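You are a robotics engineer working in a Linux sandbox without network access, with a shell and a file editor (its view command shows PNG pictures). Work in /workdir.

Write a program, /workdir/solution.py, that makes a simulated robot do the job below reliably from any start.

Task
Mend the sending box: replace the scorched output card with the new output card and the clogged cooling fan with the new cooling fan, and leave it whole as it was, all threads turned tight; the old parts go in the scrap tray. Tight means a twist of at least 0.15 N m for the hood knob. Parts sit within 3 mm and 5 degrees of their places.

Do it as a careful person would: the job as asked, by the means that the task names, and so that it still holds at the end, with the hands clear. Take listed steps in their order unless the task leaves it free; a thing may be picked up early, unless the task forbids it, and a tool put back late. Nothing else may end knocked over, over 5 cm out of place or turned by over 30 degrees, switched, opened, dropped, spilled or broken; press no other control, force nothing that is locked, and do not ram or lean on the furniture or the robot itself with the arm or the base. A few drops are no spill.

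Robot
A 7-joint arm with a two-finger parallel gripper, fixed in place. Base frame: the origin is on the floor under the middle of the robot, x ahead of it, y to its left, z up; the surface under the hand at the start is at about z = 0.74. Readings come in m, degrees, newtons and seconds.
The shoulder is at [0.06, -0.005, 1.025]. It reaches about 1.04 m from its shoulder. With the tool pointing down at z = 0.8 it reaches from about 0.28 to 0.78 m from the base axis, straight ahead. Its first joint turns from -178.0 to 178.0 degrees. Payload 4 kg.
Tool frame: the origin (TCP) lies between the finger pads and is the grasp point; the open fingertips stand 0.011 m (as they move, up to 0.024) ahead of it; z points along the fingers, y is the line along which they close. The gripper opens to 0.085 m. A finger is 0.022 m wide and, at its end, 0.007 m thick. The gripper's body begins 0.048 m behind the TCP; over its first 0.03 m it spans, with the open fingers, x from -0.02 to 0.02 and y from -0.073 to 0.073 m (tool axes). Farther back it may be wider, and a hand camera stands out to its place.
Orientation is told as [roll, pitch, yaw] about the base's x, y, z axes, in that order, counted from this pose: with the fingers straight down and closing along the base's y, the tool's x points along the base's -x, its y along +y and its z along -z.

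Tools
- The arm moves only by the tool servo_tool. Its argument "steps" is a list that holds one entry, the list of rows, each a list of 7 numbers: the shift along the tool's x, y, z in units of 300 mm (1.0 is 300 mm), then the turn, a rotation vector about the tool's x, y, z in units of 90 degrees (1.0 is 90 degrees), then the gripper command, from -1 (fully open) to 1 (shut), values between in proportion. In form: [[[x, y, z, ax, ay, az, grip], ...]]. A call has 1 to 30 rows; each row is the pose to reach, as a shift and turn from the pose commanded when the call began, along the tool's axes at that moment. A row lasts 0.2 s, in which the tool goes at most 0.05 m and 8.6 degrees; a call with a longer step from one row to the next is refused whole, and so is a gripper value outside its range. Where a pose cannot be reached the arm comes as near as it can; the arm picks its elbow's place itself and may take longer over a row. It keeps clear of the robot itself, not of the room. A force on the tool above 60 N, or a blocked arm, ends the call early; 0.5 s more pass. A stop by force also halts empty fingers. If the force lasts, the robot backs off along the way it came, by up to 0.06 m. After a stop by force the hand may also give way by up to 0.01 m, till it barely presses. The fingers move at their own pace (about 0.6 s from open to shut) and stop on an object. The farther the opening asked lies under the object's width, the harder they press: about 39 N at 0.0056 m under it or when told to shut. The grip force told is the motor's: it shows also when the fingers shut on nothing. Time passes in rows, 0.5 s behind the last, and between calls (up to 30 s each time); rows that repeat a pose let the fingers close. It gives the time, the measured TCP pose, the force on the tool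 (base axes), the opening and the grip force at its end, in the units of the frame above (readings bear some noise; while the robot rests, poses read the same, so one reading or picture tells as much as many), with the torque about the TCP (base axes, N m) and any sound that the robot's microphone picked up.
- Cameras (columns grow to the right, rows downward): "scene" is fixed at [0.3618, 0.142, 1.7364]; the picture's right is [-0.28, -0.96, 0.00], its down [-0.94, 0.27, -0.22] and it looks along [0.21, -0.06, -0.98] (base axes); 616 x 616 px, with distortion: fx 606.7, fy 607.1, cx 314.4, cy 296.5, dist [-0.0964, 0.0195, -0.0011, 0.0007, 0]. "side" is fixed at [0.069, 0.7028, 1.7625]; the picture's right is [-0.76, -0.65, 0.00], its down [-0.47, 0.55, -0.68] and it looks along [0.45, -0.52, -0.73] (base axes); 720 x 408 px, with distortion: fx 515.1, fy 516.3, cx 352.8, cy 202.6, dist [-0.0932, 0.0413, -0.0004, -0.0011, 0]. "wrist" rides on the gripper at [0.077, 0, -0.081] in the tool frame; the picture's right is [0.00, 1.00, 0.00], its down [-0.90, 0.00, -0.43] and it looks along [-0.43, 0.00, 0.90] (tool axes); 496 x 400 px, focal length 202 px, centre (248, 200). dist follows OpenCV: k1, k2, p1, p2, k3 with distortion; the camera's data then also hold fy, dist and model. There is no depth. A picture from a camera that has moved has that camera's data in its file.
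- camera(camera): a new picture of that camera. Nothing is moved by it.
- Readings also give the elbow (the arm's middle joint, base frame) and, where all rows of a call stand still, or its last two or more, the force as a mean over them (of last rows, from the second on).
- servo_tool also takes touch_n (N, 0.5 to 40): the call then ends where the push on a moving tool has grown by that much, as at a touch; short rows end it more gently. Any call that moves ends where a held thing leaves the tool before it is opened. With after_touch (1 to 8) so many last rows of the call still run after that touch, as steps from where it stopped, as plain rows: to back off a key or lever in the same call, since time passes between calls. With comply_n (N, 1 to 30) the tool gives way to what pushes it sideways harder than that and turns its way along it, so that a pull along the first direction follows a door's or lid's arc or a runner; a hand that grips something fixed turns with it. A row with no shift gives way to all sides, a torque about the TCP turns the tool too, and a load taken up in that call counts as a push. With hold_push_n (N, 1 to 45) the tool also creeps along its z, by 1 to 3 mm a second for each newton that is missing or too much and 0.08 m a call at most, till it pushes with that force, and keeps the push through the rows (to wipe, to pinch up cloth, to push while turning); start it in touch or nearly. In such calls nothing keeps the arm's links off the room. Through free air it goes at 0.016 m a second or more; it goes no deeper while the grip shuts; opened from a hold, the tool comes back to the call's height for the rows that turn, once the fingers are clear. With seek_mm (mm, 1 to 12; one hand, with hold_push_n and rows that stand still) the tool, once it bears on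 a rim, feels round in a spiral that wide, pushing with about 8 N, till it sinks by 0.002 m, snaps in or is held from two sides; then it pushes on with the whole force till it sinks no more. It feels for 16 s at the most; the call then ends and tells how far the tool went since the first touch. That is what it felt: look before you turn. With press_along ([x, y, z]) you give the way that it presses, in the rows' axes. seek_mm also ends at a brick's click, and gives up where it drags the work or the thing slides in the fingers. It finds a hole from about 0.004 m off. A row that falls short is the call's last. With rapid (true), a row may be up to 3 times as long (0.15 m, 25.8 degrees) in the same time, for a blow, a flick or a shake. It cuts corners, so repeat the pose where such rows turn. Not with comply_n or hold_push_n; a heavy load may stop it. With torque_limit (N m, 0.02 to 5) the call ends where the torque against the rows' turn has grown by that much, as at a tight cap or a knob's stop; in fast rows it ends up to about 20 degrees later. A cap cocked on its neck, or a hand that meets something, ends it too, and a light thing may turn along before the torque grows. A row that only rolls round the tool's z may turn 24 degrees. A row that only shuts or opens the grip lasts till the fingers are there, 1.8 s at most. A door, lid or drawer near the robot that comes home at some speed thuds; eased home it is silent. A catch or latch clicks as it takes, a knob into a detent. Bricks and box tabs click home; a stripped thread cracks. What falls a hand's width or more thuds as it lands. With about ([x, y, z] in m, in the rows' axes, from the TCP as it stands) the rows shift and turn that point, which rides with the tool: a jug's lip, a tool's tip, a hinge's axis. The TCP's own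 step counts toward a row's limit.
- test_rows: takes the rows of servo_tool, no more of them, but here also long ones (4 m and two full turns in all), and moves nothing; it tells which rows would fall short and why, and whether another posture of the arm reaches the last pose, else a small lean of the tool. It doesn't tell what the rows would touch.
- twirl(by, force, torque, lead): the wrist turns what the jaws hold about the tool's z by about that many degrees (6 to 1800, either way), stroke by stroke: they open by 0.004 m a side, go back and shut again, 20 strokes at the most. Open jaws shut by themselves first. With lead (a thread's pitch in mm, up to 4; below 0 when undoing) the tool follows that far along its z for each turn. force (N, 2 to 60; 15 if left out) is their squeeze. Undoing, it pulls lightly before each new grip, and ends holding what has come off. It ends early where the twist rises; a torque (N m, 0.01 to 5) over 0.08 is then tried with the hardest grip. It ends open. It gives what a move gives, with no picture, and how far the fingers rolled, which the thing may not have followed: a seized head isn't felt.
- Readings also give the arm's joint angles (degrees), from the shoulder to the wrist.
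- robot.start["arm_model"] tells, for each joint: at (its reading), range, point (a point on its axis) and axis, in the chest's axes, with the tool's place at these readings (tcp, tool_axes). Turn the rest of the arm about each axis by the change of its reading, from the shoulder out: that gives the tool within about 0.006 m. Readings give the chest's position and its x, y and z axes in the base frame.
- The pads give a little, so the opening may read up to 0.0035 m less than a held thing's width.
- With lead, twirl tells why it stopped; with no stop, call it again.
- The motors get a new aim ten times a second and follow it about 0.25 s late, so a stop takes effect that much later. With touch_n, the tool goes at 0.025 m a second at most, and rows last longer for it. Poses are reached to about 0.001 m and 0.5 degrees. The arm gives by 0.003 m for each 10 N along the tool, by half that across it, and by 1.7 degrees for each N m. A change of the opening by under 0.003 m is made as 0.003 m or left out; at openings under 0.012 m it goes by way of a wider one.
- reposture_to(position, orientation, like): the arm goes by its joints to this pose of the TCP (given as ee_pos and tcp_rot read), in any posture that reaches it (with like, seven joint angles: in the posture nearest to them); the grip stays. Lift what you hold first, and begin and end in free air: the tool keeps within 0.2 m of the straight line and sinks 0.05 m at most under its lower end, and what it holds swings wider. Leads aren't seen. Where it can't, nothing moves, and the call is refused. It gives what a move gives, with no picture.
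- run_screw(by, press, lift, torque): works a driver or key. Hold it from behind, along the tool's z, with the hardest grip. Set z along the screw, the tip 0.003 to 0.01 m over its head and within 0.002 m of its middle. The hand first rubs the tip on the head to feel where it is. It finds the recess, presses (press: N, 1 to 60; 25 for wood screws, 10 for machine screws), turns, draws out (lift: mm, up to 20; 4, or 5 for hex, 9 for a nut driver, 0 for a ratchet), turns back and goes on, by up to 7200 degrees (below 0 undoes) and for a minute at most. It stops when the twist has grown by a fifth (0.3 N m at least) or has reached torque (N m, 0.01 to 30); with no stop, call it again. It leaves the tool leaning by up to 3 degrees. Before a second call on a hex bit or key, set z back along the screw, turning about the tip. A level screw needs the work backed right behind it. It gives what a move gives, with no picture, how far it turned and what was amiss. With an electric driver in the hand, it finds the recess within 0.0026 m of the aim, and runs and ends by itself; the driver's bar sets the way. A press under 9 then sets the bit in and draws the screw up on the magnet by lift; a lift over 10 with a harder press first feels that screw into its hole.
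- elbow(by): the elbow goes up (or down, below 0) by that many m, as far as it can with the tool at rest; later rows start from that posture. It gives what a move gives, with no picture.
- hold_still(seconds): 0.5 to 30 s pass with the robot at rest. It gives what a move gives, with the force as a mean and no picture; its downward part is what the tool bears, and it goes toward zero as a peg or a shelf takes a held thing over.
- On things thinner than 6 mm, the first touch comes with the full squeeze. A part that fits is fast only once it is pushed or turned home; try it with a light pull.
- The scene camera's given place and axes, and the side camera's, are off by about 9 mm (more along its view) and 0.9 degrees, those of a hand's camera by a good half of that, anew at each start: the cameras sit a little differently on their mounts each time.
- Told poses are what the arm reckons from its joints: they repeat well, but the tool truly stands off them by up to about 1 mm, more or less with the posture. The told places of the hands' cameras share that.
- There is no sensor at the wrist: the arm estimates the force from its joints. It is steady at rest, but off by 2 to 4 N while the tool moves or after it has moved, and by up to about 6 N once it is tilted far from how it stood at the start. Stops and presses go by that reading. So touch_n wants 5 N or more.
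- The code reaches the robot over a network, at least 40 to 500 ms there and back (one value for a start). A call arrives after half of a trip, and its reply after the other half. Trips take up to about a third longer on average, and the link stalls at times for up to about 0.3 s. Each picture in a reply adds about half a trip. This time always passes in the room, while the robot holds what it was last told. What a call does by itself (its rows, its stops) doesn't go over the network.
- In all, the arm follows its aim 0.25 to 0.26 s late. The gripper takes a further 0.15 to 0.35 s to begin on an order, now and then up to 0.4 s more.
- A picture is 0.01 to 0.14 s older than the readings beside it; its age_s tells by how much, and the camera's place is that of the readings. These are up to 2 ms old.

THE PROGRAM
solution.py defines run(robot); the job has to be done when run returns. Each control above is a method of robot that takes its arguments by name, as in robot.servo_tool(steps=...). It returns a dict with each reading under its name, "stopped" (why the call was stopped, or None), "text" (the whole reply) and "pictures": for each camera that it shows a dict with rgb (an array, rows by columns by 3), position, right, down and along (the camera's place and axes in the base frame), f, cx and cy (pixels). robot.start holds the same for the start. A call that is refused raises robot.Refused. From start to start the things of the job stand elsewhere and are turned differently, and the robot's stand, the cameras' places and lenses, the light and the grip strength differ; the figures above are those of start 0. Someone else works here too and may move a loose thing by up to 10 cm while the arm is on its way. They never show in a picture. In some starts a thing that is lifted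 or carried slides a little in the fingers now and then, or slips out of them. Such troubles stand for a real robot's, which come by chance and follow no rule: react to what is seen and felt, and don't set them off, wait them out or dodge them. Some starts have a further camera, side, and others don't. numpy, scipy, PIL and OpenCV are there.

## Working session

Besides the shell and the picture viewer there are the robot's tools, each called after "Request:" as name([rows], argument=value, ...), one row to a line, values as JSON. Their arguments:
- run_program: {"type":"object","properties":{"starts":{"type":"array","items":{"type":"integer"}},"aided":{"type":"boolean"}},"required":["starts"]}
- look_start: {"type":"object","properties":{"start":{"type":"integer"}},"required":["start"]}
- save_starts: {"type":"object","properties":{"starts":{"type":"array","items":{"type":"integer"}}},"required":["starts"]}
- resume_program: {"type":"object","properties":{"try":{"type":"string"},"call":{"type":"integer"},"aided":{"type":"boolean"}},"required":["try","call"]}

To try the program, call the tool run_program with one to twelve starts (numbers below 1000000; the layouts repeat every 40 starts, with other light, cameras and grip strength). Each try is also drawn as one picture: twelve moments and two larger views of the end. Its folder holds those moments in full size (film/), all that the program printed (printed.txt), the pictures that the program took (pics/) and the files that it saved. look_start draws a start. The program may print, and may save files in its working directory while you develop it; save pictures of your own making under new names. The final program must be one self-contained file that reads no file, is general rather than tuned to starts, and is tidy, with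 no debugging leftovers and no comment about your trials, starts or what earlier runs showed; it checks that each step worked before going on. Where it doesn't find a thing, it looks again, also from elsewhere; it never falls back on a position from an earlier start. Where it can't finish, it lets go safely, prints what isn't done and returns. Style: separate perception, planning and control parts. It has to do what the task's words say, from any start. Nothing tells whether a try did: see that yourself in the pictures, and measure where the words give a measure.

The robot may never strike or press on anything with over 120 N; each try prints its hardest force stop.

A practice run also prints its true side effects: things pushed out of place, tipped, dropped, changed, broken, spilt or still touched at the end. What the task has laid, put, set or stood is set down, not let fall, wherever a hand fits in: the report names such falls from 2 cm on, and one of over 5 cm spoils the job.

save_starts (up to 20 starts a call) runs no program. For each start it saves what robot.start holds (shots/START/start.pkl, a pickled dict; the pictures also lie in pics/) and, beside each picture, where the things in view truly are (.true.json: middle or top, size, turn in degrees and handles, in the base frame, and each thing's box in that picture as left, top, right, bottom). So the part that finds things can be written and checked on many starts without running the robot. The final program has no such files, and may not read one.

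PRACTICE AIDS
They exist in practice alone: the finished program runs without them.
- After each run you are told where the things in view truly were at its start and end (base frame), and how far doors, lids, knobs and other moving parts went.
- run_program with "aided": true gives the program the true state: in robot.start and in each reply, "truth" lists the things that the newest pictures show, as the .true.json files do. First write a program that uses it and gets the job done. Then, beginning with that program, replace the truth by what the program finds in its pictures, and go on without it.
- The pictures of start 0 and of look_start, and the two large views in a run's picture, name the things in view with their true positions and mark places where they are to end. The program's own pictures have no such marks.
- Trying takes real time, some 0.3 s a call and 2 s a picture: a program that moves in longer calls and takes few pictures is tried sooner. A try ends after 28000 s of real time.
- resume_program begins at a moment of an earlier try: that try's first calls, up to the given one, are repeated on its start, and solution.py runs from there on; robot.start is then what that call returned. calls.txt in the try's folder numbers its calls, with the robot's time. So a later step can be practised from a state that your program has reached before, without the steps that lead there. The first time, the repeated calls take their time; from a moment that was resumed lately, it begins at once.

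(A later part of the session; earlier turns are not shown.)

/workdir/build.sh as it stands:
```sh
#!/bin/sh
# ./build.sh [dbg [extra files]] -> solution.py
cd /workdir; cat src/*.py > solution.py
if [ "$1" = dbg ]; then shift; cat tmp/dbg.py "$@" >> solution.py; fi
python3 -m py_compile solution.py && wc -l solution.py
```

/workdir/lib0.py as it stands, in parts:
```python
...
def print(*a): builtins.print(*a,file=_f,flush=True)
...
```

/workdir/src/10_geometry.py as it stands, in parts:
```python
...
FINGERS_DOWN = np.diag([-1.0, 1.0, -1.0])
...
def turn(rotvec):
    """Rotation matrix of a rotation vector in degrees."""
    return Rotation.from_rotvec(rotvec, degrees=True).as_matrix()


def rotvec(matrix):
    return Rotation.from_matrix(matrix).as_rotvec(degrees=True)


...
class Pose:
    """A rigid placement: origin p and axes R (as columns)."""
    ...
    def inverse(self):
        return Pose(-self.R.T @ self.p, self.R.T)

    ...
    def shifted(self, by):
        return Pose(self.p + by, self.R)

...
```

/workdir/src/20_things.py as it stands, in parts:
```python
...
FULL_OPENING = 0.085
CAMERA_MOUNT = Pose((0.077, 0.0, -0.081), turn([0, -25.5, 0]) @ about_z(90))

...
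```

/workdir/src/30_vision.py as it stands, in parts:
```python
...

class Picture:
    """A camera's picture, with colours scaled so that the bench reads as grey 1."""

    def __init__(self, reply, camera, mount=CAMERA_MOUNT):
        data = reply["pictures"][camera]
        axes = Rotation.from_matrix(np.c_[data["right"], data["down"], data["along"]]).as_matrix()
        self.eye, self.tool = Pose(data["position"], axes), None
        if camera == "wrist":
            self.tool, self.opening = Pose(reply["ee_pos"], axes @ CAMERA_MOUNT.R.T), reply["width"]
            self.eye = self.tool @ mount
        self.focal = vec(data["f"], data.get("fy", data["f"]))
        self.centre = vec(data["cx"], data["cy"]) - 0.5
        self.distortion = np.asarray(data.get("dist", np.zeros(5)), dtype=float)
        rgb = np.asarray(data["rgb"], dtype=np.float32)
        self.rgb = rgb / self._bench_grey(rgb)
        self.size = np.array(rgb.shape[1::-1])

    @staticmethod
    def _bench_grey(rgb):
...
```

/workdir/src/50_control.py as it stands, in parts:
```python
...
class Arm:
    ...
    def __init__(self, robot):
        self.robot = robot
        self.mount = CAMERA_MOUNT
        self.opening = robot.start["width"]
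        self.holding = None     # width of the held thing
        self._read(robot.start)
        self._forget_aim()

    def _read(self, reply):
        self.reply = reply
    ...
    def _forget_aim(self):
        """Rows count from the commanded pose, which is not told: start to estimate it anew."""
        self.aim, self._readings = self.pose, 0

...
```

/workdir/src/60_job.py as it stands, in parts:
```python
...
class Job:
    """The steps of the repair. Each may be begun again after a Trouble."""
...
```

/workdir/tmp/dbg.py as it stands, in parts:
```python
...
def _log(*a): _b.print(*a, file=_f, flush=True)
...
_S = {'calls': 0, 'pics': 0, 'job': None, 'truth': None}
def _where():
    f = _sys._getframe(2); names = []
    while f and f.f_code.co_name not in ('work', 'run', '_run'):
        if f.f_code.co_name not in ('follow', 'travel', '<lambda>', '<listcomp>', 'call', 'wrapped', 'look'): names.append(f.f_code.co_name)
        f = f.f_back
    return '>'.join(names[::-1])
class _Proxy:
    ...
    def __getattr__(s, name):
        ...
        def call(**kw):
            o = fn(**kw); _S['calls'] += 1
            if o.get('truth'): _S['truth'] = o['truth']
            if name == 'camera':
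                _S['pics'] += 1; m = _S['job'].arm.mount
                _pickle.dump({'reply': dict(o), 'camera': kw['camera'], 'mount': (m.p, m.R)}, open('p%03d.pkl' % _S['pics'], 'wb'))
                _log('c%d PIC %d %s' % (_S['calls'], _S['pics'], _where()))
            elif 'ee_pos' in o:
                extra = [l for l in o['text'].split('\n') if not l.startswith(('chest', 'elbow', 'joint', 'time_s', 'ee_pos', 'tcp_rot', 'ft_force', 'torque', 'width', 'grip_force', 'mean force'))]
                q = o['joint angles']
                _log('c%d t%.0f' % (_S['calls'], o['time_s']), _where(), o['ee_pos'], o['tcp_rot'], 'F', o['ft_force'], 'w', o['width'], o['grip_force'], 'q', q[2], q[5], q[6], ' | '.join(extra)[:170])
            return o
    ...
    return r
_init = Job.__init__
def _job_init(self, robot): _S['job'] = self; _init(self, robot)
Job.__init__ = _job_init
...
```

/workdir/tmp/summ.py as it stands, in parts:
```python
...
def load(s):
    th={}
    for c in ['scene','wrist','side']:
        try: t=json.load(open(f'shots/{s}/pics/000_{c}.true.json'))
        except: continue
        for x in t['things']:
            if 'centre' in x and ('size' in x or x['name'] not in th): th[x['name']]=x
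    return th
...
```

```bash
cd /workdir && cat src/60_job.py; cat dev.py
```

```text
# ======================================================================
# The job
# ======================================================================

def believable(sighting):
    return sighting is not None and sighting.score > 0.4 and sighting.support > 0.55


def nearest_alike(pose, former, turns):
    """Of the poses that look the same, the one that is turned least from the former."""
    return min((pose @ Pose(R=symmetry) for symmetry in turns), key=lambda other: other.gap(former)[1])


class Hand:
    """Looks for things, takes them and sets them down."""

    def __init__(self, robot):
        self.arm, self.reach, self.bench = Arm(robot), Reach(robot.start), Bench()
        self.thing = None       # what is held
        self.held = None        # its pose in the tool frame
        self.hold = None

    # ---- moving about

    def go(self, goal, opening=None):
        """Take the tool to a pose by a route that is clear of everything."""
        arm, step = self.arm, 0.04
        widest = max(arm.reply["width"], opening or 0.0)
        points = hand_points(int(np.clip(round(1000 * widest), 0, 85)))[::2]
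        if self.thing:
            load = np.vstack([part.skin(0.006) for part in self.thing.kind.shape])
            points, step = np.vstack([points, self.held.to_world(load)]), 0.025
        elif opening is not None:
            arm.opening = opening
        arm.travel(plan_route(self.bench, self.reach, arm.aim, goal, points, step, arm.roll))

    def look_from(self, poses):
        pictures = []
        if self.arm.aim.gap(poses[-1])[1] < self.arm.aim.gap(poses[0])[1]:
            poses = poses[::-1]
        for pose in poses:
            self.go(pose, FULL_OPENING)
            pictures.append(self.arm.look())
        return pictures

    def overview(self, shift=(0.0, 0.0)):
        """Pictures of the whole work area from high up."""
        front = self.bench.front
        stations = ((-0.13, 0.17, 150), (-0.07, 0.02, 215), (-0.13, -0.20, 160))
        return self.look_from([self.reach.nearest(hand_pose(front.to_world((x + shift[0], y + shift[1], 0.27)),
                                                            front.yaw + yaw)) for x, y, yaw in stations])

    # ---- finding things

    def covers(self, thing):
        """Known things that may hide this one or be taken for it."""
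        bench = self.bench
        others = [bench.hood, bench.box, bench.sound_card, bench.new_card, bench.new_fan, bench.old_card, bench.old_fan]
        return [(other.kind.shape, other.pose) for other in others if other is not thing and other.pose is not None]

    def seek(self, thing, pictures, centre, radius, rests=None):
        supports = disc(centre * (1, 1, 0) + UP * self.bench.level, radius, thing.kind.grain)
        return search(thing.kind, pictures, supports[self.bench.on_bench(supports)], self.covers(thing), rests)

    def measure_box(self, pictures):
        """Bring the box's pose up to date. Returns whether it was near where it was believed."""
        bench = self.bench
        closed = bench.hood in bench.seats
        shape = BOX_SHAPE
        covers = [(thing.kind.shape, thing.pose) for thing in bench.seats]
        if closed:
            shape, covers = [part for part in CLOSED_SHAPE if part.colour != "yellow" or bench.knob in bench.seats], []
        if self.thing:
            covers.append((self.thing.kind.shape, pictures[-1].tool @ self.held))
        fit = fit_pose(pictures, shape, bench.box.pose, (3, 3, 0.3, 0.1, 0.1, 2), (8, 4, 2, 2), covers)
        if fit.support > 0.6:
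            bench.place_box(standing(fit.pose.p * (1, 1, 0) + UP * bench.level, fit.pose.yaw))
        return fit.support > 0.6

    def find_box(self):
        """Look for the box where it was, and round about if it has been moved."""
        bench = self.bench
        for height in (0.17, 0.26):
            pictures = self.look_from(view_poses(self.reach, bench.box.pose.p, height=height))
            if self.measure_box(pictures):
                return pictures
            kind = CLOSED_BOX if bench.hood in bench.seats else BOX
            sighting = search(kind, pictures, disc(bench.box.pose.p, 0.15, kind.grain))
            if believable(sighting):
                bench.place_box(nearest_alike(sighting.pose, bench.box.pose, HALF_TURNS if kind is CLOSED_BOX else [UPRIGHT]))
                if self.measure_box(pictures):
                    return pictures
        raise Trouble("the box is not to be seen")

    def find(self, thing):
        """Look closely at a loose thing; if it is not where it was believed, look all over."""
        for shift in ((0, 0), (0.05, 0.07), (-0.04, -0.07), None):
            for _ in range(2):
                if thing.pose is None:
                    break
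                former = thing.pose
                pictures = self.look_from(view_poses(self.reach, former.p + UP * (0.04 if thing is self.bench.hood else 0)))
                sighting = self.seek(thing, pictures, former.p, 0.12)
                thing.pose = nearest_alike(sighting.pose, former, thing.kind.turns) if believable(sighting) else None
                if thing is self.bench.hood and thing.pose is not None:
                    thing.pose = nearest_alike(thing.pose, former, HALF_TURNS)
                if thing.pose is not None and thing.pose.gap(former)[0] < 0.04:
                    return self.note_holder(thing)
            if shift is not None:
                sighting = self.seek(thing, self.overview(shift), self.bench.front.p, 0.5)
                thing.pose = sighting and sighting.pose
        raise GiveUp(f"the {thing.name} is not to be found")

    def note_holder(self, thing):
        if thing is self.bench.new_card and thing.pose is not None and thing.pose.tilt < 15:
            self.bench.holder.pose = standing(thing.pose.p * (1, 1, 0) + UP * self.bench.level, thing.pose.yaw)

    def confirm(self, thing):
        """One more look from where the hand is. Returns how far the thing is from where it was believed."""
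        former, picture = thing.pose, self.arm.look()
        if thing in self.bench.seats:
            seen = self.measure_box([picture])
        else:
            rest = min(thing.kind.rests, key=lambda rest: abs(abs(rest.axes[2, 2]) - abs(former.R[2, 2])))
            fit = fit_pose([picture], rest.shape, former, (1, 1, 0.3, 0.3, 0.3, 1), (4, 2, 2), backdrops=self.covers(thing))
            seen = fit.support > 0.5 or fit.count < 8
            thing.pose = fit.pose if seen else former
        if not seen:
            raise Trouble(f"the {thing.name} is no longer where it was")
        return thing.pose @ former.inverse()

    # ---- taking and setting down

    def reach_for(self, thing, goals):
        """Bring the open fingers round a thing, such that it can be taken to one of the goals."""
        arm = self.arm
        move = plan_move(self.bench, self.reach, thing, goals)
        if move is None:
            raise Trouble(f"there is no way to grip the {thing.name}")
        self.go(self.reach.nearest(move.tool.ahead(-APPROACH)), open_width(move.hold))
        tool = self.confirm(thing) @ move.tool
        arm.move(self.reach.nearest(tool.ahead(-0.03)))
        if arm.feel(tool, step=0.004, force=8) and arm.pose.gap(tool)[0] > 0.002:
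            arm.move(self.reach.nearest(tool.ahead(-APPROACH)))
            raise Trouble(f"the fingers met something on their way to the {thing.name}")
        arm.move(tool)
        return move

    def take(self, thing, goals):
        """Grip a thing. Returns the goal that the grip was chosen for."""
        arm = self.arm
        move = self.reach_for(thing, goals)
        if not arm.close_on(move.hold.width):
            self.let_go(move.hold)
            raise Trouble(f"the fingers did not close on the {thing.name}")
        self.adopt(thing, move.hold, arm.pose.inverse() @ thing.pose)
        return move.goal

    def adopt(self, thing, hold, held):
        """Count a thing as held; the pads have centred it and squared it to the closing line."""
        closing = held.R @ toward(hold.across)
        square = turn(np.degrees(np.cross(closing, vec(0, np.sign(closing[1]), 0))))
        self.thing, self.hold, self.held = thing, hold, Pose(held.p * (1, 0, 1), square @ held.R)
        self.bench.seats.pop(thing, None)
        thing.pose = None

    def lift(self, height, step=0.004):
        self.arm.travel([self.reach.nearest(pose) for pose in self.arm.line_to(self.arm.aim.raised(height), step)])

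    def look_in_hand(self, picture):
        fit = pose_in_hand(self.thing.kind, picture, self.held, self.covers(self.thing))
        if fit.support > 0.5:
            self.held = fit.pose
        return fit

    def tool_for(self, pose):
        """The tool's pose that puts the held thing at this pose."""
        return pose @ self.held.inverse()

    def let_go(self, hold=None):
        """Open the fingers and draw them off."""
        arm = self.arm
        arm.set_opening(open_width(hold or self.hold))
        if self.thing:
            self.thing.pose, self.thing = arm.pose @ self.held, None
        arm.travel([self.reach.nearest(pose) for pose in arm.line_to(arm.aim.ahead(-APPROACH), 0.008)])

    def set_down(self, goal):
        """Lower the held thing until it bears on what is under the goal, and let go."""
        arm = self.arm
        self.go(self.tool_for(goal.raised(0.022)))
        if not arm.feel(self.tool_for(goal.raised(-0.014))):
            self.lift(0.03)
            raise Trouble(f"nothing bears the {self.thing.name} where it was to go")
        self.let_go()

    def note_drop(self):
        """Take the dropped thing to lie somewhere under the hand."""
        if self.thing:
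            pose = self.arm.pose @ self.held
            self.thing.pose, self.thing = pose.at_height(self.bench.level + self.thing.kind.rests[0].height), None


class Job:
    """The steps of the repair. Each may be begun again after a Trouble."""

    TIGHT = 0.3     # N m

    def __init__(self, robot):
        self.robot, self.hand = robot, Hand(robot)
        self.arm, self.reach, self.bench = self.hand.arm, self.hand.reach, self.hand.bench
        self.overview, self.slot = [], None
        bench = self.bench
        self.steps = [("find the box", self.find_box),
                      ("find the tray and the spare parts", self.find_parts),
                      ("take off the hood knob", self.take_off_knob),
                      ("take off the hood", self.take_off_hood),
                      ("tell the scorched card from the sound one", self.inspect_inside),
                      ("put the scorched card in the scrap tray", lambda: self.scrap(bench.old_card)),
                      ("fit the new card", self.fit_card),
                      ("put the clogged fan in the scrap tray", lambda: self.scrap(bench.old_fan)),
                      ("fit the new fan", self.fit_fan),
                      ("put the hood back", self.fit_hood),
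                      ("screw the hood knob on tight", self.fit_knob)]

    def work(self):
        while self.steps:
            name, step = self.steps[0]
            for _ in range(6):
                try:
                    step()
                    break
                except Trouble as trouble:
                    print(f"{name}: {trouble}")
                    if isinstance(trouble, Dropped):
                        self.hand.note_drop()
            else:
                raise GiveUp(f"could not {name}")
            self.steps.pop(0)

    def finish(self):
        """Set down what is still held and draw the hand clear."""
        hand, arm = self.hand, self.arm
        if hand.thing:
            hand.set_down(self.parking(hand.thing)[0][1])
        hand.go(self.reach.nearest(arm.aim.at_height(self.bench.level + 0.28)), FULL_OPENING)

    # ---- looking round

    def find_box(self):
        hand, bench = self.hand, self.bench
        area = disc(vec(0.55, 0.0, bench.level), 0.55, CLOSED_BOX.grain)
        doubt = (8, 8, 8, 1, 1, 6)
        sighting = None
        for camera in sorted(self.robot.start["pictures"]):
            if not believable(sighting):
                sighting = search(CLOSED_BOX, [self.arm.look(camera)], area, doubt=doubt)
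        if not believable(sighting):
            bearing = wrap(self.reach.bearing(self.arm.pose.p) + 30, 120)
            hand.go(hand_pose(self.reach.shoulder + 0.4 * toward(bearing) + UP * 0.05, bearing + 180), FULL_OPENING)
            raise Trouble("the box is not in sight")
        bench.box.pose = None
        centre = sighting.pose.p * (1, 1, 0) + UP * bench.level
        bearing = self.reach.bearing(centre)
        swings = (-120, -40, 40, 120) if self.arm.roll < 0 else (120, 40, -40, -120)
        poses = view_poses(self.reach, centre, swings, 0.18)
        poses += [hand_pose(centre + UP * 0.17, bearing + 180 + swings[-1] * 0.75, lean_toward(bearing + side, 24))
                  for side in (-75, 75)]
        pictures = [hand.look_from([self.reach.nearest(pose)])[0] for pose in poses]
        sighting = search(CLOSED_BOX, pictures[:1], disc(centre, 0.14, CLOSED_BOX.grain), doubt=doubt)
        if not believable(sighting):
            raise Trouble("the box is not where it seemed to be")
        self.arm.mount, fit = calibrate(pictures, standing(sighting.pose.p * (1, 1, 0) + UP * bench.level, sighting.pose.yaw))
        if fit.support < 0.75:
            raise Trouble("the views of the box do not agree")
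        bench.level = fit.pose.p[2]
        bench.front = standing(fit.pose.p, bearing + wrap(fit.pose.yaw - bearing, 180))
        bench.place_box(bench.front)
        bench.seat(bench.hood, HOOD_SEAT)
        bench.seat(bench.knob, KNOB_SEAT)
        self.overview = pictures[:4]

    def find_parts(self):
        hand, bench = self.hand, self.bench
        self.overview += hand.overview()
        edges = [bench_edge(self.overview, bench.front.p, bench.front.yaw + side + np.arange(-3, 4)) for side in (90, 180)]
        bench.edges = [edge for edge in edges if edge]
        for thing in (bench.tray, bench.puller, bench.new_card, bench.new_fan):
            sighting = hand.seek(thing, self.overview, bench.front.p, 0.42, thing.kind.rests[:1])
            thing.pose = sighting.pose if sighting and sighting.score > 0.4 else None
            hand.note_holder(thing)
        for thing in (bench.tray, bench.new_card, bench.new_fan):
            if thing.pose is None:
                hand.find(thing)

    def parking(self, thing):
        """Free places for a thing: the hood in front of the tray, others in front of the box."""
        bench, front = self.bench, self.bench.front
        wish, yaws = front.to_world((-0.15, -0.06, 0)), (front.yaw, front.yaw + 180)
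        if thing is bench.hood:
            wish = bench.tray.pose.p - 0.16 * front.R[:, 0]
        places = free_places(bench, self.reach, thing, self.overview, wish, yaws)
        if not places:
            raise GiveUp(f"there is no free place for the {thing.name}")
        return places

    def locate(self, thing):
        if thing in self.bench.seats:
            self.hand.find_box()
        else:
            self.hand.find(thing)

    # ---- opening the box

    def take_off_knob(self):
        hand, arm, knob = self.hand, self.arm, self.bench.knob
        if knob in self.bench.seats:
            move = hand.reach_for(knob, [(0, knob.pose)])
            for _ in range(8):
                arm.twirl(by=-1800, lead=-1.0)
                if arm.stopped:
                    break
            if "still held" not in arm.stopped:
                hand.let_go(move.hold)
                raise Trouble("the knob has not come off: " + arm.stopped)
            arm.close_on(move.hold.width)
            hand.adopt(knob, move.hold, move.tool.inverse() @ knob.pose)
            hand.lift(0.025)
        elif hand.thing is None:
            hand.find(knob)
            hand.take(knob, self.parking(knob))
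            hand.lift(0.02)
        hand.look_in_hand(arm.look())
        goal = self.parking(knob)[0][1]
        hand.set_down(hand_pose(goal.p, self.bench.front.yaw + 180) @ Pose(R=hand.held.R))

    def take_off_hood(self):
        hand, hood = self.hand, self.bench.hood
        if hand.thing is None:
            self.locate(hood)
            self.goal = hand.take(hood, self.parking(hood))
            hand.lift(0.03)
            hand.lift(0.075, 0.012)
        hand.set_down(self.goal)

    def inspect_inside(self):
        hand, bench = self.hand, self.bench
        pictures = hand.look_from(view_poses(self.reach, bench.box.pose.to_world((0.03, 0, 0)), (-25, 25), 0.15))
        sighting = search(BOX, pictures, disc(bench.box.pose.p, 0.12, BOX.grain))
        if not believable(sighting):
            raise Trouble("the open box is not to be seen")
        if sighting.pose.gap(bench.box.pose)[1] > 90:
            bench.hood.pose = bench.hood.pose @ Pose(R=about_z(180))
        bench.place_box(standing(sighting.pose.p * (1, 1, 0) + UP * bench.level, sighting.pose.yaw))
        blueness = [card_blueness(pictures, bench.box.pose @ slot) for slot in CARD_SLOTS]
        if not abs(blueness[0] - blueness[1]) > 0.2:
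            raise Trouble("the two cards look alike")
        self.slot, other = (CARD_SLOTS[i] for i in np.argsort(blueness))
        for thing, seat in ((bench.old_card, self.slot), (bench.sound_card, other), (bench.old_fan, FAN_SOCKET)):
            bench.seat(thing, seat)

    # ---- swapping the parts

    def scrap(self, thing):
        hand, bench = self.hand, self.bench
        if hand.thing is None:
            hand.find(bench.tray)
            self.locate(thing)
            self.goal = hand.take(thing, tray_places(bench, thing))
            hand.lift(0.025, 0.002)
        hand.set_down(self.goal)

    def fetch(self, thing, seat):
        """Take a thing and bring it over its seat. Returns the seat, turned as suits the grip."""
        hand, bench = self.hand, self.bench
        if hand.thing is None:
            hand.find(thing)
            turns = HALF_TURNS if thing is not bench.hood else [UPRIGHT]
            goal = hand.take(thing, [(0, bench.box.pose @ seat @ Pose(R=turned)) for turned in turns])
            self.goal = bench.box.pose.inverse() @ goal
            hand.lift(0.028)
        return self.goal

    def line_up(self, seat, heights):
        """Bring the held thing over its seat, lower and lower, with a look at each height."""
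        hand, arm, bench = self.hand, self.arm, self.bench
        for height in heights:
            tool = hand.tool_for((bench.box.pose @ seat).raised(height))
            if arm.aim.gap(tool)[0] < 0.04:
                arm.move(tool, 0.006)
            else:
                hand.go(tool)
            picture = arm.look()
            hand.look_in_hand(picture)
            if not hand.measure_box([picture]):
                raise Trouble("the box is not where it was")
        arm.move(hand.tool_for((bench.box.pose @ seat).raised(height)), 0.004)

    def height_over(self, seat):
        return (self.arm.pose @ self.hand.held).p[2] - (self.bench.box.pose @ seat).p[2]

    def fit_card(self):
        hand, arm, bench = self.hand, self.arm, self.bench
        seat = self.fetch(bench.new_card, self.slot)
        self.line_up(seat, (0.04, 0.012))
        arm.feel(hand.tool_for((bench.box.pose @ seat).raised(-0.002)), 0.001)
        for _ in range(14):
            arm.follow([arm.aim.raised(-0.002)] * 2)
            if arm.heard("snap") or arm.force[2] > 45:
                break
        if not arm.heard("snap"):
            arm.move(hand.tool_for((bench.box.pose @ seat).raised(0.015)), 0.003)
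            raise Trouble("the card did not snap in")
        arm.follow([arm.aim.raised(arm.GIVE * max(arm.force[2] - 4, 0))] * 2)
        hand.let_go()
        bench.seat(bench.new_card, seat)

    def fit_fan(self):
        hand, arm, bench = self.hand, self.arm, self.bench
        seat = self.fetch(bench.new_fan, FAN_SOCKET)
        self.line_up(seat, (0.05, 0.02))
        arm.feel(hand.tool_for((bench.box.pose @ seat).raised(-0.008)))
        if self.height_over(seat) > 0.005:
            arm.move(hand.tool_for((bench.box.pose @ seat).raised(0.025)), 0.003)
            raise Trouble("the fan did not go into its socket")
        hand.let_go()
        bench.seat(bench.new_fan, seat)

    # ---- closing the box

    def fit_hood(self):
        hand, arm, bench = self.hand, self.arm, self.bench
        if hand.thing is None:
            hand.find_box()
        seat = self.fetch(bench.hood, HOOD_SEAT)
        hand.go(hand.tool_for((bench.box.pose @ seat).raised(0.10)))
        hand.look_in_hand(arm.look())
        arm.move(hand.tool_for((bench.box.pose @ seat).raised(0.10)))
        arm.move(hand.tool_for((bench.box.pose @ seat).raised(0.032)), 0.008)
        arm.feel(hand.tool_for((bench.box.pose @ seat).raised(-0.008)), force=8)
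        if self.height_over(seat) > 0.003:
            arm.move(hand.tool_for((bench.box.pose @ seat).raised(0.10)), 0.008)
            raise Trouble("the hood did not go down over the post")
        hand.let_go()
        bench.seat(bench.hood, seat)

    def fit_knob(self):
        hand, arm, bench = self.hand, self.arm, self.bench
        seat = self.fetch(bench.knob, KNOB_SEAT)
        self.line_up(seat, (0.03, 0.014))
        arm.feel(hand.tool_for((bench.box.pose @ seat).raised(0.0)), 0.001)
        hand.thing = None
        bench.seat(bench.knob, seat)
        tight = 0
        for _ in range(8):
            arm.twirl(by=1800, lead=1.0, torque=self.TIGHT)
            tight += "rose to the torque" in arm.stopped
            if tight == 2:
                break
        hand.let_go()
        if not tight:
            raise GiveUp("the knob did not become tight")


def run(robot):
    job = Job(robot)
    try:
        job.work()
    except (GiveUp, robot.Refused) as reason:
        print(f"Giving up: {reason}. Not done: " + "; ".join(name for name, _ in job.steps) + ".")
    else:
        print("The box is mended.")
    try:
        job.finish()
    except (GiveUp, Trouble, robot.Refused) as reason:
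        print(f"Could not draw the hand clear: {reason}.")
import glob,pickle,json,sys,os,time
for f in sorted(glob.glob('/workdir/src/*.py')): exec(compile(open(f).read(),f,'exec'))
def loadold(f,mount=CAMERA_MOUNT):
    s=pickle.load(open(f,'rb')); cam='scene' if 'dist' in s['pic'] else 'wrist'
    p=Picture({'pictures':{cam:s['pic']},'ee_pos':s['p'],'width':s['width']},cam,mount); p.truth=s.get('truth'); p.name='/'.join(f.split('/')[-2:])[:-4]
    return p
def load012(s):
    c=pickle.load(open('/workdir/tmp/cal.pkl','rb'))[s]; m=CAMERA_MOUNT@Pose(c[0][:3]/1e3,turn(c[0][3:]))
    return {os.path.basename(f)[:-4]:loadold(f,m) for f in sorted(glob.glob(f'/workdir/runs/012_start{s}/*.pkl'))},Pose(*c[1:])
def loadrun(d):
    """pictures saved by the debug footer: n -> Picture (with the mount that was in use)"""
    P={}
    for f in sorted(glob.glob(f'/workdir/runs/{d}/p[0-9]*.pkl')):
        s=pickle.load(open(f,'rb')); p=Picture(s['reply'],s['camera'],Pose(*s['mount'])); p.truth=s['reply'].get('truth'); p.name=d+'/'+os.path.basename(f)[:-4]; P[int(os.path.basename(f)[1:4])]=p
    return P
def tr(p,name,near=None):
    c=[x for x in p.truth if x['name']==name and 'centre' in x]
    if near is not None and c: return min(c,key=lambda x:np.linalg.norm(x['centre']-near))
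    return c[0] if c else None
def draw(p,items=(),sc=3,crop=None,hand=False,gain=150):
    im=np.clip(p.rgb[:,:,::-1]*gain,0,255).astype(np.uint8)
    im=cv2.resize(im,None,fx=sc,fy=sc,interpolation=cv2.INTER_CUBIC)
    for shape,pose in items:
        pts,px,n,f=outline_points(p,shape,pose)
        if len(px):
            off,st=edge_offsets(p,px,n,f,2)
            for q,o,s in zip(px,off,st): cv2.circle(im,tuple(np.round(((q+0.5)*sc-0.5)*16).astype(int)),14,(0,255,0) if abs(o)<1 and s>0.025 else (0,0,255),-1,cv2.LINE_AA,4)
    if hand:
        for part in hand_shape(p.opening)[1:]:
            E=p.project(p.tool.to_world(part.points))[part.ends][part.rim(p.tool.to_local(p.eye.p))]
            for u,v in E: cv2.line(im,tuple(((u+.5)*sc).astype(int)),tuple(((v+.5)*sc).astype(int)),(255,255,0),1)
    if crop is not None: x0,y0,x1,y1=crop; im=im[int(y0*sc):int(y1*sc),int(x0*sc):int(x1*sc)]
    im=np.ascontiguousarray(im); cv2.putText(im,getattr(p,'name',''),(4,14),0,0.45,(0,255,255),1)
    return im
def around(p,pt,w=60,h=55):
    c=np.clip(p.project(pt),(w,h),p.size-(w,h)); return (c[0]-w,c[1]-h,c[0]+w,c[1]+h)
def tile(ims,cols,out='/workdir/tmp/a.png'):
    H=max(i.shape[0] for i in ims); W=max(i.shape[1] for i in ims)
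    ims=[cv2.copyMakeBorder(i,0,H-i.shape[0],0,W-i.shape[1],0) for i in ims]
    while len(ims)%cols: ims.append(np.zeros_like(ims[0]))
    cv2.imwrite(out,np.vstack([np.hstack(ims[i:i+cols]) for i in range(0,len(ims),cols)]))
np.set_printoptions(precision=3,suppress=True,linewidth=160)
```

```bash
cd /workdir && ./build.sh dbg && ls runs | tail -5
```

```text
1603 solution.py
012_start1
012_start11
012_start12
012_start9
013_start9
```

Request:
run_program(starts=[0,1], aided=true)

```text
start 0: the program ran to its end; ended at 6 s after 3 calls; force stops 0; side effects: none; picture: runs/014_start0/film.png
truly, at the start (base frame, m): cooling fan middle [0.554, 0.281, 0.765], turned 44.0 degrees; sending box hood middle [0.625, 0.03, 0.787], turned -90.0 degrees; output card middle [0.758, 0.144, 0.766], turned -56.0 degrees; hood knob middle [0.625, 0.03, 0.835], turned -90.0 degrees; scrap tray top [0.63, -0.205, 0.744], turned -90.0 degrees; scrap tray middle [0.63, -0.205, 0.755], turned -90.0 degrees; sending box middle [0.625, 0.03, 0.788], turned -90.0 degrees
truly, at the end (base frame, m): cooling fan middle [0.554, 0.281, 0.765], turned 44.0 degrees; sending box hood middle [0.625, 0.03, 0.787], turned -90.0 degrees; output card middle [0.758, 0.144, 0.766], turned -56.0 degrees; hood knob middle [0.625, 0.03, 0.835], turned -90.0 degrees; scrap tray top [0.63, -0.205, 0.744], turned -90.0 degrees; sending box middle [0.625, 0.03, 0.788], turned -90.0 degrees; module puller middle [0.76, 0.01, 0.772], turned 180.0 degrees; spares holder middle [0.758, 0.144, 0.751], turned -56.0 degrees; scrap tray middle [0.63, -0.205, 0.755], turned -90.0 degrees; sending box leaflet middle [0.942, 0.049, 0.873], turned -95.0 degrees
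 ~~~~~~~~^^
  File "solution.py", line 1301, in work
    step()
    ~~~~^^
  File "solution.py", line 1339, in find_box
    pictures = [hand.look_from([self.reach.nearest(pose)])[0] for pose in poses]
                ~~~~~~~~~~~~~~^^^^^^^^^^^^^^^^^^^^^^^^^^^^
  File "solution.py", line 1113, in look_from
    pictures.append(self.arm.look())
                    ~~~~~~~~~~~~~^^
  File "solution.py", line 1068, in look
    return Picture(self.robot.camera(camera=camera), camera, self.mount)
  File "solution.py", line 374, in __init__
    self.tool, self.opening = Pose(reply["ee_pos"], axes @ CAMERA_MOUNT.R.T), reply["width"]
                                   ~~~~~^^^^^^^^^^
KeyError: 'ee_pos'

start 1: the program ran to its end; ended at 6 s after 3 calls; force stops 0; side effects: none; picture: runs/014_start1/film.png
truly, at the start (base frame, m): cooling fan middle [0.74, 0.087, 0.765], turned 163.0 degrees; sending box hood middle [0.625, 0.03, 0.787], turned -90.0 degrees; output card middle [0.708, 0.222, 0.766], turned -108.0 degrees; hood knob middle [0.625, 0.03, 0.835], turned -90.0 degrees; scrap tray top [0.63, -0.205, 0.744], turned -90.0 degrees; scrap tray middle [0.63, -0.205, 0.755], turned -90.0 degrees; sending box middle [0.625, 0.03, 0.788], turned -90.0 degrees; module puller middle [0.76, 0.01, 0.772], turned 180.0 degrees; cloth middle [0.612, -0.471, 0.762], its own corners [[0.505, -0.424, 0.745], [0.555, -0.495, 0.741], [0.656, -0.557, 0.741], [0.617, -0.411, 0.742]], 23% lying open
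truly, at the end (base frame, m): cooling fan middle [0.74, 0.087, 0.765], turned 163.0 degrees; sending box hood middle [0.625, 0.03, 0.787], turned -90.0 degrees; output card middle [0.708, 0.222, 0.766], turned -108.0 degrees; hood knob middle [0.625, 0.03, 0.835], turned -90.0 degrees; scrap tray top [0.63, -0.205, 0.744], turned -90.0 degrees; sending box middle [0.625, 0.03, 0.788], turned -90.0 degrees; module puller middle [0.76, 0.01, 0.772], turned 180.0 degrees; spares holder middle [0.708, 0.222, 0.751], turned -108.0 degrees; scrap tray middle [0.63, -0.205, 0.755], turned -90.0 degrees; sending box leaflet middle [0.935, -0.004, 0.873], turned -80.0 degrees
 ~~~~~~~~^^
  File "solution.py", line 1301, in work
    step()
    ~~~~^^
  File "solution.py", line 1339, in find_box
    pictures = [hand.look_from([self.reach.nearest(pose)])[0] for pose in poses]
                ~~~~~~~~~~~~~~^^^^^^^^^^^^^^^^^^^^^^^^^^^^
  File "solution.py", line 1113, in look_from
    pictures.append(self.arm.look())
                    ~~~~~~~~~~~~~^^
  File "solution.py", line 1068, in look
    return Picture(self.robot.camera(camera=camera), camera, self.mount)
  File "solution.py", line 374, in __init__
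    self.tool, self.opening = Pose(reply["ee_pos"], axes @ CAMERA_MOUNT.R.T), reply["width"]
                                   ~~~~~^^^^^^^^^^
KeyError: 'ee_pos'
```

```bash
cd /workdir && python3 -c "
import pickle
s=pickle.load(open('runs/014_start0/p002.pkl','rb'))
r=s['reply']
print(r.keys()); print(r['text']); print({k:v for k,v in r['pictures']['wrist'].items() if k!='rgb'})
"; cat runs/014_start0/log.txt | head; cat runs/014_start0/calls.txt; grep -n "def look" -A14 lib0.py | head -40; cat tmp/gather.py | head -40
```

```text
dict_keys(['stopped', 'text', 'taken', 'truth', 'pictures'])
taken
{'position': array([ 0.5861, -0.0447,  0.9999]), 'right': array([-8.901e-01,  4.558e-01,  5.000e-04]), 'down': array([0.4107, 0.8016, 0.4346]), 'along': array([ 0.1978,  0.387 , -0.9006]), 'f': 202.2, 'cx': 248.0, 'cy': 200.0, 'age_s': 0.017}
c1 PIC 1 find_box
    search CLOSED_BOX [620.1  23.2 722. ] y179.9 t0.8 score 0.99 supp 0.91 2.9s
c2 t6 find_box>look_from>go [0.6205, 0.0236, 0.9198] [0.1, -0.2, 62.9] F [0.4, -0.4, 0.5] w 0.0851 0.0 q 2.7 67.8 -117.8 
c3 PIC 2 find_box>look_from
Traceback (most recent call last):
  File "solution.py", line 1602, in run
    try: _run(_Proxy(robot))
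         ~~~~^^^^^^^^^^^^^^^
  File "solution.py", line 1538, in run
    job.work()
1 0.1 s camera
2 5.7 s servo_tool
3 5.8 s camera
import pickle, builtins
_f=open('log.txt','a')
def log(*a): builtins.print(*a,file=_f,flush=True)
SH=vec(0.06,-0.005,1.025)
def reach(P): return np.linalg.norm(P.p-0.3095*P.R[:,2]-SH)
def az(p): return heading(p-SH)
class Arm:
    def __init__(s,robot):
        s.robot=robot; s.take(robot.start); s.aim=s.pose; s.opening=0.085; s.T={}; s.n=0; s.see(robot.start)
    def take(s,o):
        s.o=o; s.pose=Pose(o['ee_pos'],Rotation.from_euler('xyz',o['tcp_rot'],degrees=True).as_matrix()@FINGERS_DOWN)
    def note(s,tag):
        o=s.o
        extra=[l for l in o['text'].split('\n') if not l.startswith(('chest','elbow','joint','time_s','ee_pos','tcp_rot','ft_force','torque','width','grip_force','mean force'))]
        log(tag,o['time_s'],'p',o['ee_pos'],'r',o['tcp_rot'],'F',o['ft_force'],'w',o['width'],o['grip_force'],'q',o['joint angles'][2],o['joint angles'][6],' | '.join(extra)[:200])
    def see(s,o):
        for x in o.get('truth') or []:
            if 'centre' in x and 'yaw' in x:
                n=x['name']
                if n=='output card' and x['centre'][2]>0.775 and x['centre'][2]<0.782 and abs(x['yaw']-s.T['sending box hood']['yaw'])<2: n='installed'
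                s.T[n]=x
    def follow(s,poses,**kw):
        i=0
        while i<len(poses):
            rows=[]; inv=s.aim.inverse()
            while i<len(poses) and len(rows)<30:
                d=inv@poses[i]; rv=rotvec(d.R)
                if rows and np.linalg.norm(rv)>165: break
                rows.append([float(v) for v in (*(d.p/0.3),*(rv/90),np.clip(1-2*s.opening/0.085,-1,1))]); i+=1
            s.take(s.robot.servo_tool(steps=[rows],**kw)); s.aim=poses[i-1]
            if s.o['stopped']: s.aim=s.pose; break
        s.note('move')
        if abs(s.o['ft_force'][2])<5: s.aim=s.pose
    def move(s,G,step=0.04,hold=0,w=None,**kw):
        if w is not None: s.opening=w
        y0,l0=yaw_and_lean(s.aim); y1,l1=yaw_and_lean(G)
        q7=s.o['joint angles'][6]; m0=az(s.aim.p)+180+q7; y0=m0+wrap(y0-m0); m1=az(G.p)+180; y1=m1+wrap(y1-m1)
        if abs(wrap(y1-y0))<3: y1=y0+wrap(y1-y0)
        n=int(np.ceil(max(1,np.linalg.norm(G.p-s.aim.p)/step,(abs(y1-y0)+np.linalg.norm(l1-l0))/8)))
        P=[hand_pose(s.aim.p+(G.p-s.aim.p)*t,y0+(y1-y0)*t,l0+(l1-l0)*t) for t in np.arange(1,n+1)/n]
```

```bash
cd /workdir && sed -n 40,75p tmp/gather.py; python3 -c "
import pickle
s=pickle.load(open('shots/0/start.pkl','rb'))
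print(s.keys()); print(s['ee_pos'], {k:v for k,v in s['pictures']['wrist'].items() if k!='rgb'})
"; cat runs/012_start1/calls.txt | head -20; head -c 1500 runs/012_start1/log.txt
```

```text
        P=[hand_pose(s.aim.p+(G.p-s.aim.p)*t,y0+(y1-y0)*t,l0+(l1-l0)*t) for t in np.arange(1,n+1)/n]
        s.follow(P+[P[-1]]*hold,**kw)
    def settle(s,G):
        for k in range(4):
            d,a=s.pose.gap(G); log('   settle',round(d*1000,2),round(a,2))
            if d<0.00025 and a<0.2: break
            s.move(G,hold=1)
    def grip(s,w): s.opening=w; s.follow([s.aim]*2)
    def snap(s,name,cam='wrist'):
        o=s.robot.camera(camera=cam); s.see(o); s.n+=1
        pickle.dump({'pic':o['pictures'][cam],'p':s.pose.p,'R':s.pose.R,'width':s.o['width'],'truth':o.get('truth')},open(f'{s.n:02d}_{name}.pkl','wb'))
    def c(s,n): return vec(*s.T[n]['centre'])
    def fit(s,G):
        while reach(G)>0.727: G=G.shifted(-0.004*unit((G.p-SH)*[1,1,0]))
        return G
    def travel(s,G,z=0.89,**kw):
        if s.aim.p[2]<z-0.005: s.move(s.fit(s.aim.at_height(z)),step=0.025)
        s.move(s.fit(G.at_height(max(z,G.p[2]))),**kw)
        if G.p[2]<z: s.move(s.fit(G),step=0.025)
def pick_yaw(y,p): return y if abs(wrap(y-az(p)-180))<=90 else y+180
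def run(robot):
    a=Arm(robot)
    k=a.c('hood knob'); yb=a.T['sending box hood']['yaw']+90; B=standing([k[0],k[1],0.74],yb); A=az(k)
    for i,(dy,z,ln) in enumerate([(60,0.93,0),(120,0.89,0),(180,0.89,0),(240,0.89,0),(300,0.89,0),(300,0.90,25),(270,0.90,-20)]):
        G=hand_pose([k[0],k[1],z],A+dy,lean_toward(A+dy,ln)); a.travel(G,z=0.92 if i==0 else 0.88); a.snap(f'cal')
    a.snap('scene','scene')
    for pt,dy in [((0.0,0.12),90),((-0.08,-0.12),270)]:
        p=B.to_world([*pt,0.26]); a.travel(hand_pose(p,yb+dy)); a.snap('survey')
    f=a.c('cooling fan'); fy=pick_yaw(a.T['cooling fan']['yaw'],f); a.travel(hand_pose(f+[0,0,0.10],fy)); a.snap('fan')
    a.move(a.fit(hand_pose(f+[0,0,0.065],fy))); a.snap('fan')
    c=a.c('output card'); cy=pick_yaw(a.T['output card']['yaw'],c); a.travel(hand_pose(c+[0,0,0.10],cy)); a.snap('card')
    a.move(a.fit(hand_pose(c+[0,0,0.10],az(c)+45))); a.snap('card')
    Y=pick_yaw(yb+90,k)
    a.travel(hand_pose(k+[0,0,0.045],Y),w=0.0)
    a.move(hand_pose(k+[0,0,0.025],Y),step=0.002,touch_n=6); a.note('TOUCH')
    a.move(hand_pose(k+[0,0,0.045],Y)); a.grip(0.05)
dict_keys(['stopped', 'text', 'time_s', 'ee_pos', 'tcp_rot', 'ft_force', 'torque', 'width', 'grip_force', 'joint angles', 'elbow', 'chest position', 'chest axes', 'pictures', 'arm_model'])
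[0.4454, -0.1135, 1.0988] {'position': array([ 0.3693, -0.113 ,  1.1795]), 'right': array([2.e-04, 1.e+00, 1.e-03]), 'down': array([ 9.022e-01, -6.000e-04,  4.313e-01]), 'along': array([ 4.313e-01,  8.000e-04, -9.022e-01]), 'f': 202.2, 'cx': 248.0, 'cy': 200.0, 'age_s': 0.025}
1 2.5 s servo_tool
2 2.5 s camera
3 4.7 s servo_tool
4 4.8 s camera
5 7.2 s servo_tool
6 7.2 s camera
7 9.4 s servo_tool
8 9.5 s camera
9 11.7 s servo_tool
10 11.8 s camera
11 13.4 s servo_tool
12 13.4 s camera
13 16.0 s servo_tool
14 16.1 s camera
15 16.2 s camera
16 21.4 s servo_tool
17 22.7 s servo_tool
18 22.8 s camera
19 27.6 s servo_tool
20 28.6 s servo_tool
move 2.5 p [0.6249, 0.0303, 0.9292] r [0.2, -0.1, 63.8] F [0.1, -1.0, 0.0] w 0.0851 0.1 q 24.0 -107.5 
move 4.7 p [0.6254, 0.03, 0.8906] r [0.0, 0.2, 123.2] F [1.0, 0.9, 2.1] w 0.0851 0.1 q 9.3 -54.9 
move 7.2 p [0.6247, 0.0297, 0.89] r [0.0, 0.1, -176.3] F [0.8, -1.4, 0.1] w 0.0851 0.1 q -5.6 -2.2 
move 9.4 p [0.6248, 0.0293, 0.8907] r [0.0, 0.0, -116.5] F [0.2, 0.0, 1.1] w 0.0851 0.1 q -20.2 49.9 
move 11.7 p [0.6258, 0.0304, 0.89] r [0.1, 0.0, -56.5] F [-0.4, 0.1, 1.0] w 0.0851 0.0 q -34.3 102.3 
move 13.4 p [0.6241, 0.0302, 0.8998] r [0.0, -25.0, -56.4] F [1.2, 0.0, -0.6] w 0.0851 0.1 q -21.5 78.5 
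move 16.0 p [0.6255, 0.0296, 0.9006] r [0.0, 19.8, -86.4] F [-1.1, -1.3, 0.6] w 0.0851 0.0 q -38.2 88.8 
move 22.7 p [0.6256, 0.1507, 0.9991] r [0.2, 0.1, 89.9] F [-0.3, -1.5, 1.2] w 0.0851 0.1 q 14.6 -99.2 
move 28.6 p [0.5444, -0.0906, 0.9996] r [0.0, 0.2, -89.9] F [1.0, -0.6, 0.7] w 0.0851 0.0 q -26.8 89.9 
move 32.0 p [0.7403, 0.0869, 0.8899] r [0.2, -0.2, 162.9] F [1.3, -0.7, 0.5] w 0.0851 0.0 q 0.6 -24.1 
move 33.0 p [0.7403, 0.0874, 0.8651] r [-0.3, 0.2, 163.0] F [-0.1, -0.6, 0.2] w 0.0851 0.0 q 0.4 -24.0 
move 33.8 p [0.7411, 0.086, 0.8324] r [-0.1, 0.2, 163.0] F [-0.7, -0.9, 1.8] w 0.0851 0.1 q 0.6 -23.9 
move 35.1 p [0.7404, 0.0863, 0.8869] r [0.0, -0.1, 163.0] F [0.0, -0.7, -1.0] w 0.0851 0.1 q 0.7 -23.9 
move 38.1 p [0.7076, 0.2225, 0.8899] r [0.4, -0.2, -107.8] F [1.3, -0.4, 1.0] w 0.0851 0.1 q -12.2 49.6 
move 39.0 p [0.7082, 0.2216, 0.866] r [-0.6, 0.2, -108.3] F
```

```bash
cd /workdir && cat > tmp/t.py <<'E'
exec(open('dev.py').read())
def off(pic,p):
    A=Rotation.from_matrix(np.c_[pic['right'],pic['down'],pic['along']]).as_matrix()
    T=Pose(pic['position'],A)@CAMERA_MOUNT.inverse()
    return (T.p-p)*1e3,T
for s in (1,9,11,12):
    st=pickle.load(open(f'shots/{s}/start.pkl','rb'))
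    print(s,off(st['pictures']['wrist'],st['ee_pos'])[0])
    O=[];RR=[]
    for f in sorted(glob.glob(f'runs/012_start{s}/*.pkl')):
        d=pickle.load(open(f,'rb'))
        if 'dist' in d['pic']: continue
        o,T=off(d['pic'],d['p']); O.append(o); RR.append(rotvec(T.R@d['R'].T))
    O=np.array(O); print('  ',np.median(O,0),O.std(0),np.abs(O-np.median(O,0)).max(0),np.mean(RR,0),np.std(RR,0))
E
python3 tmp/t.py
```

```text
1 [ 0.898 -0.378 -0.001]
   [ 0.503 -0.415  0.003] [0.198 0.2   0.249] [0.457 0.573 0.656] [-0.048  0.087 -0.036] [0.033 0.041 0.039]
9 [ 0.827  0.339 -0.073]
   [0.583 0.277 0.026] [0.206 0.249 0.346] [0.886 0.558 1.34 ] [-0.145  0.05  -0.049] [0.044 0.035 0.058]
11 [ 0.206 -1.026  0.106]
   [-0.109 -0.923 -0.191] [0.273 0.24  0.285] [0.607 0.762 0.841] [-0.019 -0.005  0.024] [0.07 0.06 0.07]
12 [ 0.832  0.832 -0.274]
   [ 0.637  0.85  -0.248] [0.202 0.258 0.19 ] [0.454 0.62  0.467] [-0.017  0.002 -0.016] [0.048 0.041 0.045]
```

```bash
cd /workdir && cat > tmp/t.py <<'E'
exec(open('dev.py').read())
A=[];b=[];S=(1,9,11,12);rr=[]
for i,s in enumerate(S):
    for f in sorted(glob.glob(f'runs/012_start{s}/*.pkl')):
        d=pickle.load(open(f,'rb'))
        if 'dist' in d['pic']: continue
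        pic=d['pic']; C=Rotation.from_matrix(np.c_[pic['right'],pic['down'],pic['along']]).as_matrix()
        R=C@CAMERA_MOUNT.R.T; rr.append(rotvec(d['R'].T@R))
        M=np.zeros((3,15)); M[:,:3]=R; M[:,3+3*i:6+3*i]=np.eye(3); A.append(M); b.append(pic['position']-d['p'])
A=np.vstack(A);b=np.concatenate(b)
x=np.linalg.lstsq(A,b,rcond=None)[0]; print(x[:3]*1e3, x[3:].reshape(-1,3)*1e3, (A@x-b).std()*1e3, np.mean(rr,0))
for s in S:
    st=pickle.load(open(f'shots/{s}/start.pkl','rb')); pic=st['pictures']['wrist']
    C=Rotation.from_matrix(np.c_[pic['right'],pic['down'],pic['along']]).as_matrix(); R=C@CAMERA_MOUNT.R.T
    print(s,(pic['position']-st['ee_pos']-R@x[:3])*1e3)
L=[]
for s in range(40):
    st=pickle.load(open(f'shots/{s}/start.pkl','rb')); pic=st['pictures']['wrist']
    C=Rotation.from_matrix(np.c_[pic['right'],pic['down'],pic['along']]).as_matrix(); R=C@CAMERA_MOUNT.R.T
    Rt=Rotation.from_euler("xyz", st["tcp_rot"], degrees=True).as_matrix() @ FINGERS_DOWN
    L.append([*(R.T@(pic['position']-st['ee_pos'])*1e3),*rotvec(Rt.T@R)])
print(np.mean(L,0),np.std(L,0))
E
python3 tmp/t.py
```

```text
[ 76.912  -0.025 -82.023] [[ 0.504 -0.409 -1.033]
 [ 0.558  0.337 -1.064]
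 [-0.061 -1.018 -1.211]
 [ 0.648  0.861 -1.295]] 0.23604773710804186 [ 0.015 -0.016  0.019]
1 [ 0.81  -0.35  -1.023]
9 [ 0.74   0.361 -1.096]
11 [ 0.118 -1.001 -0.917]
12 [ 0.746  0.856 -1.296]
[ 76.752   0.007 -80.715   0.008   0.015  -0.01 ] [0.645 0.742 1.016 0.063 0.049 0.061]
```

```bash
cd /workdir && python3 - <<'E'
import re
def sub(f,a,b,n=1):
    s=open(f).read(); assert s.count(a)>=1,(f,a); open(f,'w').write(s.replace(a,b))
sub('src/30_vision.py','''class Picture:
    """A camera's picture, with colours scaled so that the bench reads as grey 1."""

    def __init__(self, reply, camera, mount=CAMERA_MOUNT):
        data = reply["pictures"][camera]
        axes = Rotation.from_matrix(np.c_[data["right"], data["down"], data["along"]]).as_matrix()
        self.eye, self.tool = Pose(data["position"], axes), None
        if camera == "wrist":
            self.tool, self.opening = Pose(reply["ee_pos"], axes @ CAMERA_MOUNT.R.T), reply["width"]
            self.eye = self.tool @ mount
''','''def told_eye(data):
    """A camera's pose as its picture tells it."""
    return Pose(data["position"], Rotation.from_matrix(np.c_[data["right"], data["down"], data["along"]]).as_matrix())


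class Picture:
    """A camera's picture, with colours scaled so that the bench reads as grey 1.

    For the hand camera, the tool's pose, the camera's place on it and the jaws' opening are given.
    """

    def __init__(self, data, tool=None, mount=None, opening=None):
        self.tool, self.opening = tool, opening
        self.eye = told_eye(data) if tool is None else tool @ mount
''')
sub('src/20_things.py','Pose((0.077, 0.0, -0.081), turn([0, -25.5, 0])','Pose((0.0768, 0.0, -0.0808), turn([0, -25.53, 0])')
sub('src/50_control.py','''        self._read(robot.start)
        self._forget_aim()
''','''        self._read(robot.start)
        self._forget_aim()
        self._camera_bias = told_eye(robot.start["pictures"]["wrist"]).p - (self.pose @ CAMERA_MOUNT).p
''')
sub('src/50_control.py','''        return Picture(self.robot.camera(camera=camera), camera, self.mount)
''','''        data = self.robot.camera(camera=camera)["pictures"][camera]
        if camera != "wrist":
            return Picture(data)
        tool = told_eye(data).shifted(-self._camera_bias) @ CAMERA_MOUNT.inverse()
        return Picture(data, tool, self.mount, self.reply["width"])
''')
sub('tmp/dbg.py','''                _S['pics'] += 1; m = _S['job'].arm.mount
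                _pickle.dump({'reply': dict(o), 'camera': kw['camera'], 'mount': (m.p, m.R)}, open('p%03d.pkl' % _S['pics'], 'wb'))
                _log('c%d PIC %d %s' % (_S['calls'], _S['pics'], _where()))
''','''                _S['pics'] += 1
                _log('c%d PIC %d %s' % (_S['calls'], _S['pics'], _where()))
''')
sub('tmp/dbg.py','''_init = Job.__init__
''','''_pic_init = Picture.__init__
def _picture_init(self, data, tool=None, mount=None, opening=None):
    _pic_init(self, data, tool, mount, opening); t = lambda p: p and (p.p, p.R)
    _pickle.dump({'data': dict(data), 'tool': t(tool), 'mount': t(mount), 'opening': opening, 'truth': _S['truth']}, open('p%03d.pkl' % _S['pics'], 'wb'))
Picture.__init__ = _picture_init
_init = Job.__init__
''')
sub('dev.py',"""p=Picture({'pictures':{cam:s['pic']},'ee_pos':s['p'],'width':s['width']},cam,mount);""","""p=Picture(s['pic']) if cam=='scene' else Picture(s['pic'],Pose(s['p'],told_eye(s['pic']).R@CAMERA_MOUNT.R.T),mount,s['width']);""")
sub('dev.py',"""p=Picture(s['reply'],s['camera'],Pose(*s['mount'])); p.truth=s['reply'].get('truth');""","""p=Picture(s['data'],s['tool'] and Pose(*s['tool']),s['mount'] and Pose(*s['mount']),s['opening']); p.truth=s['truth'];""")
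E
./build.sh dbg
```

```text
1616 solution.py
```

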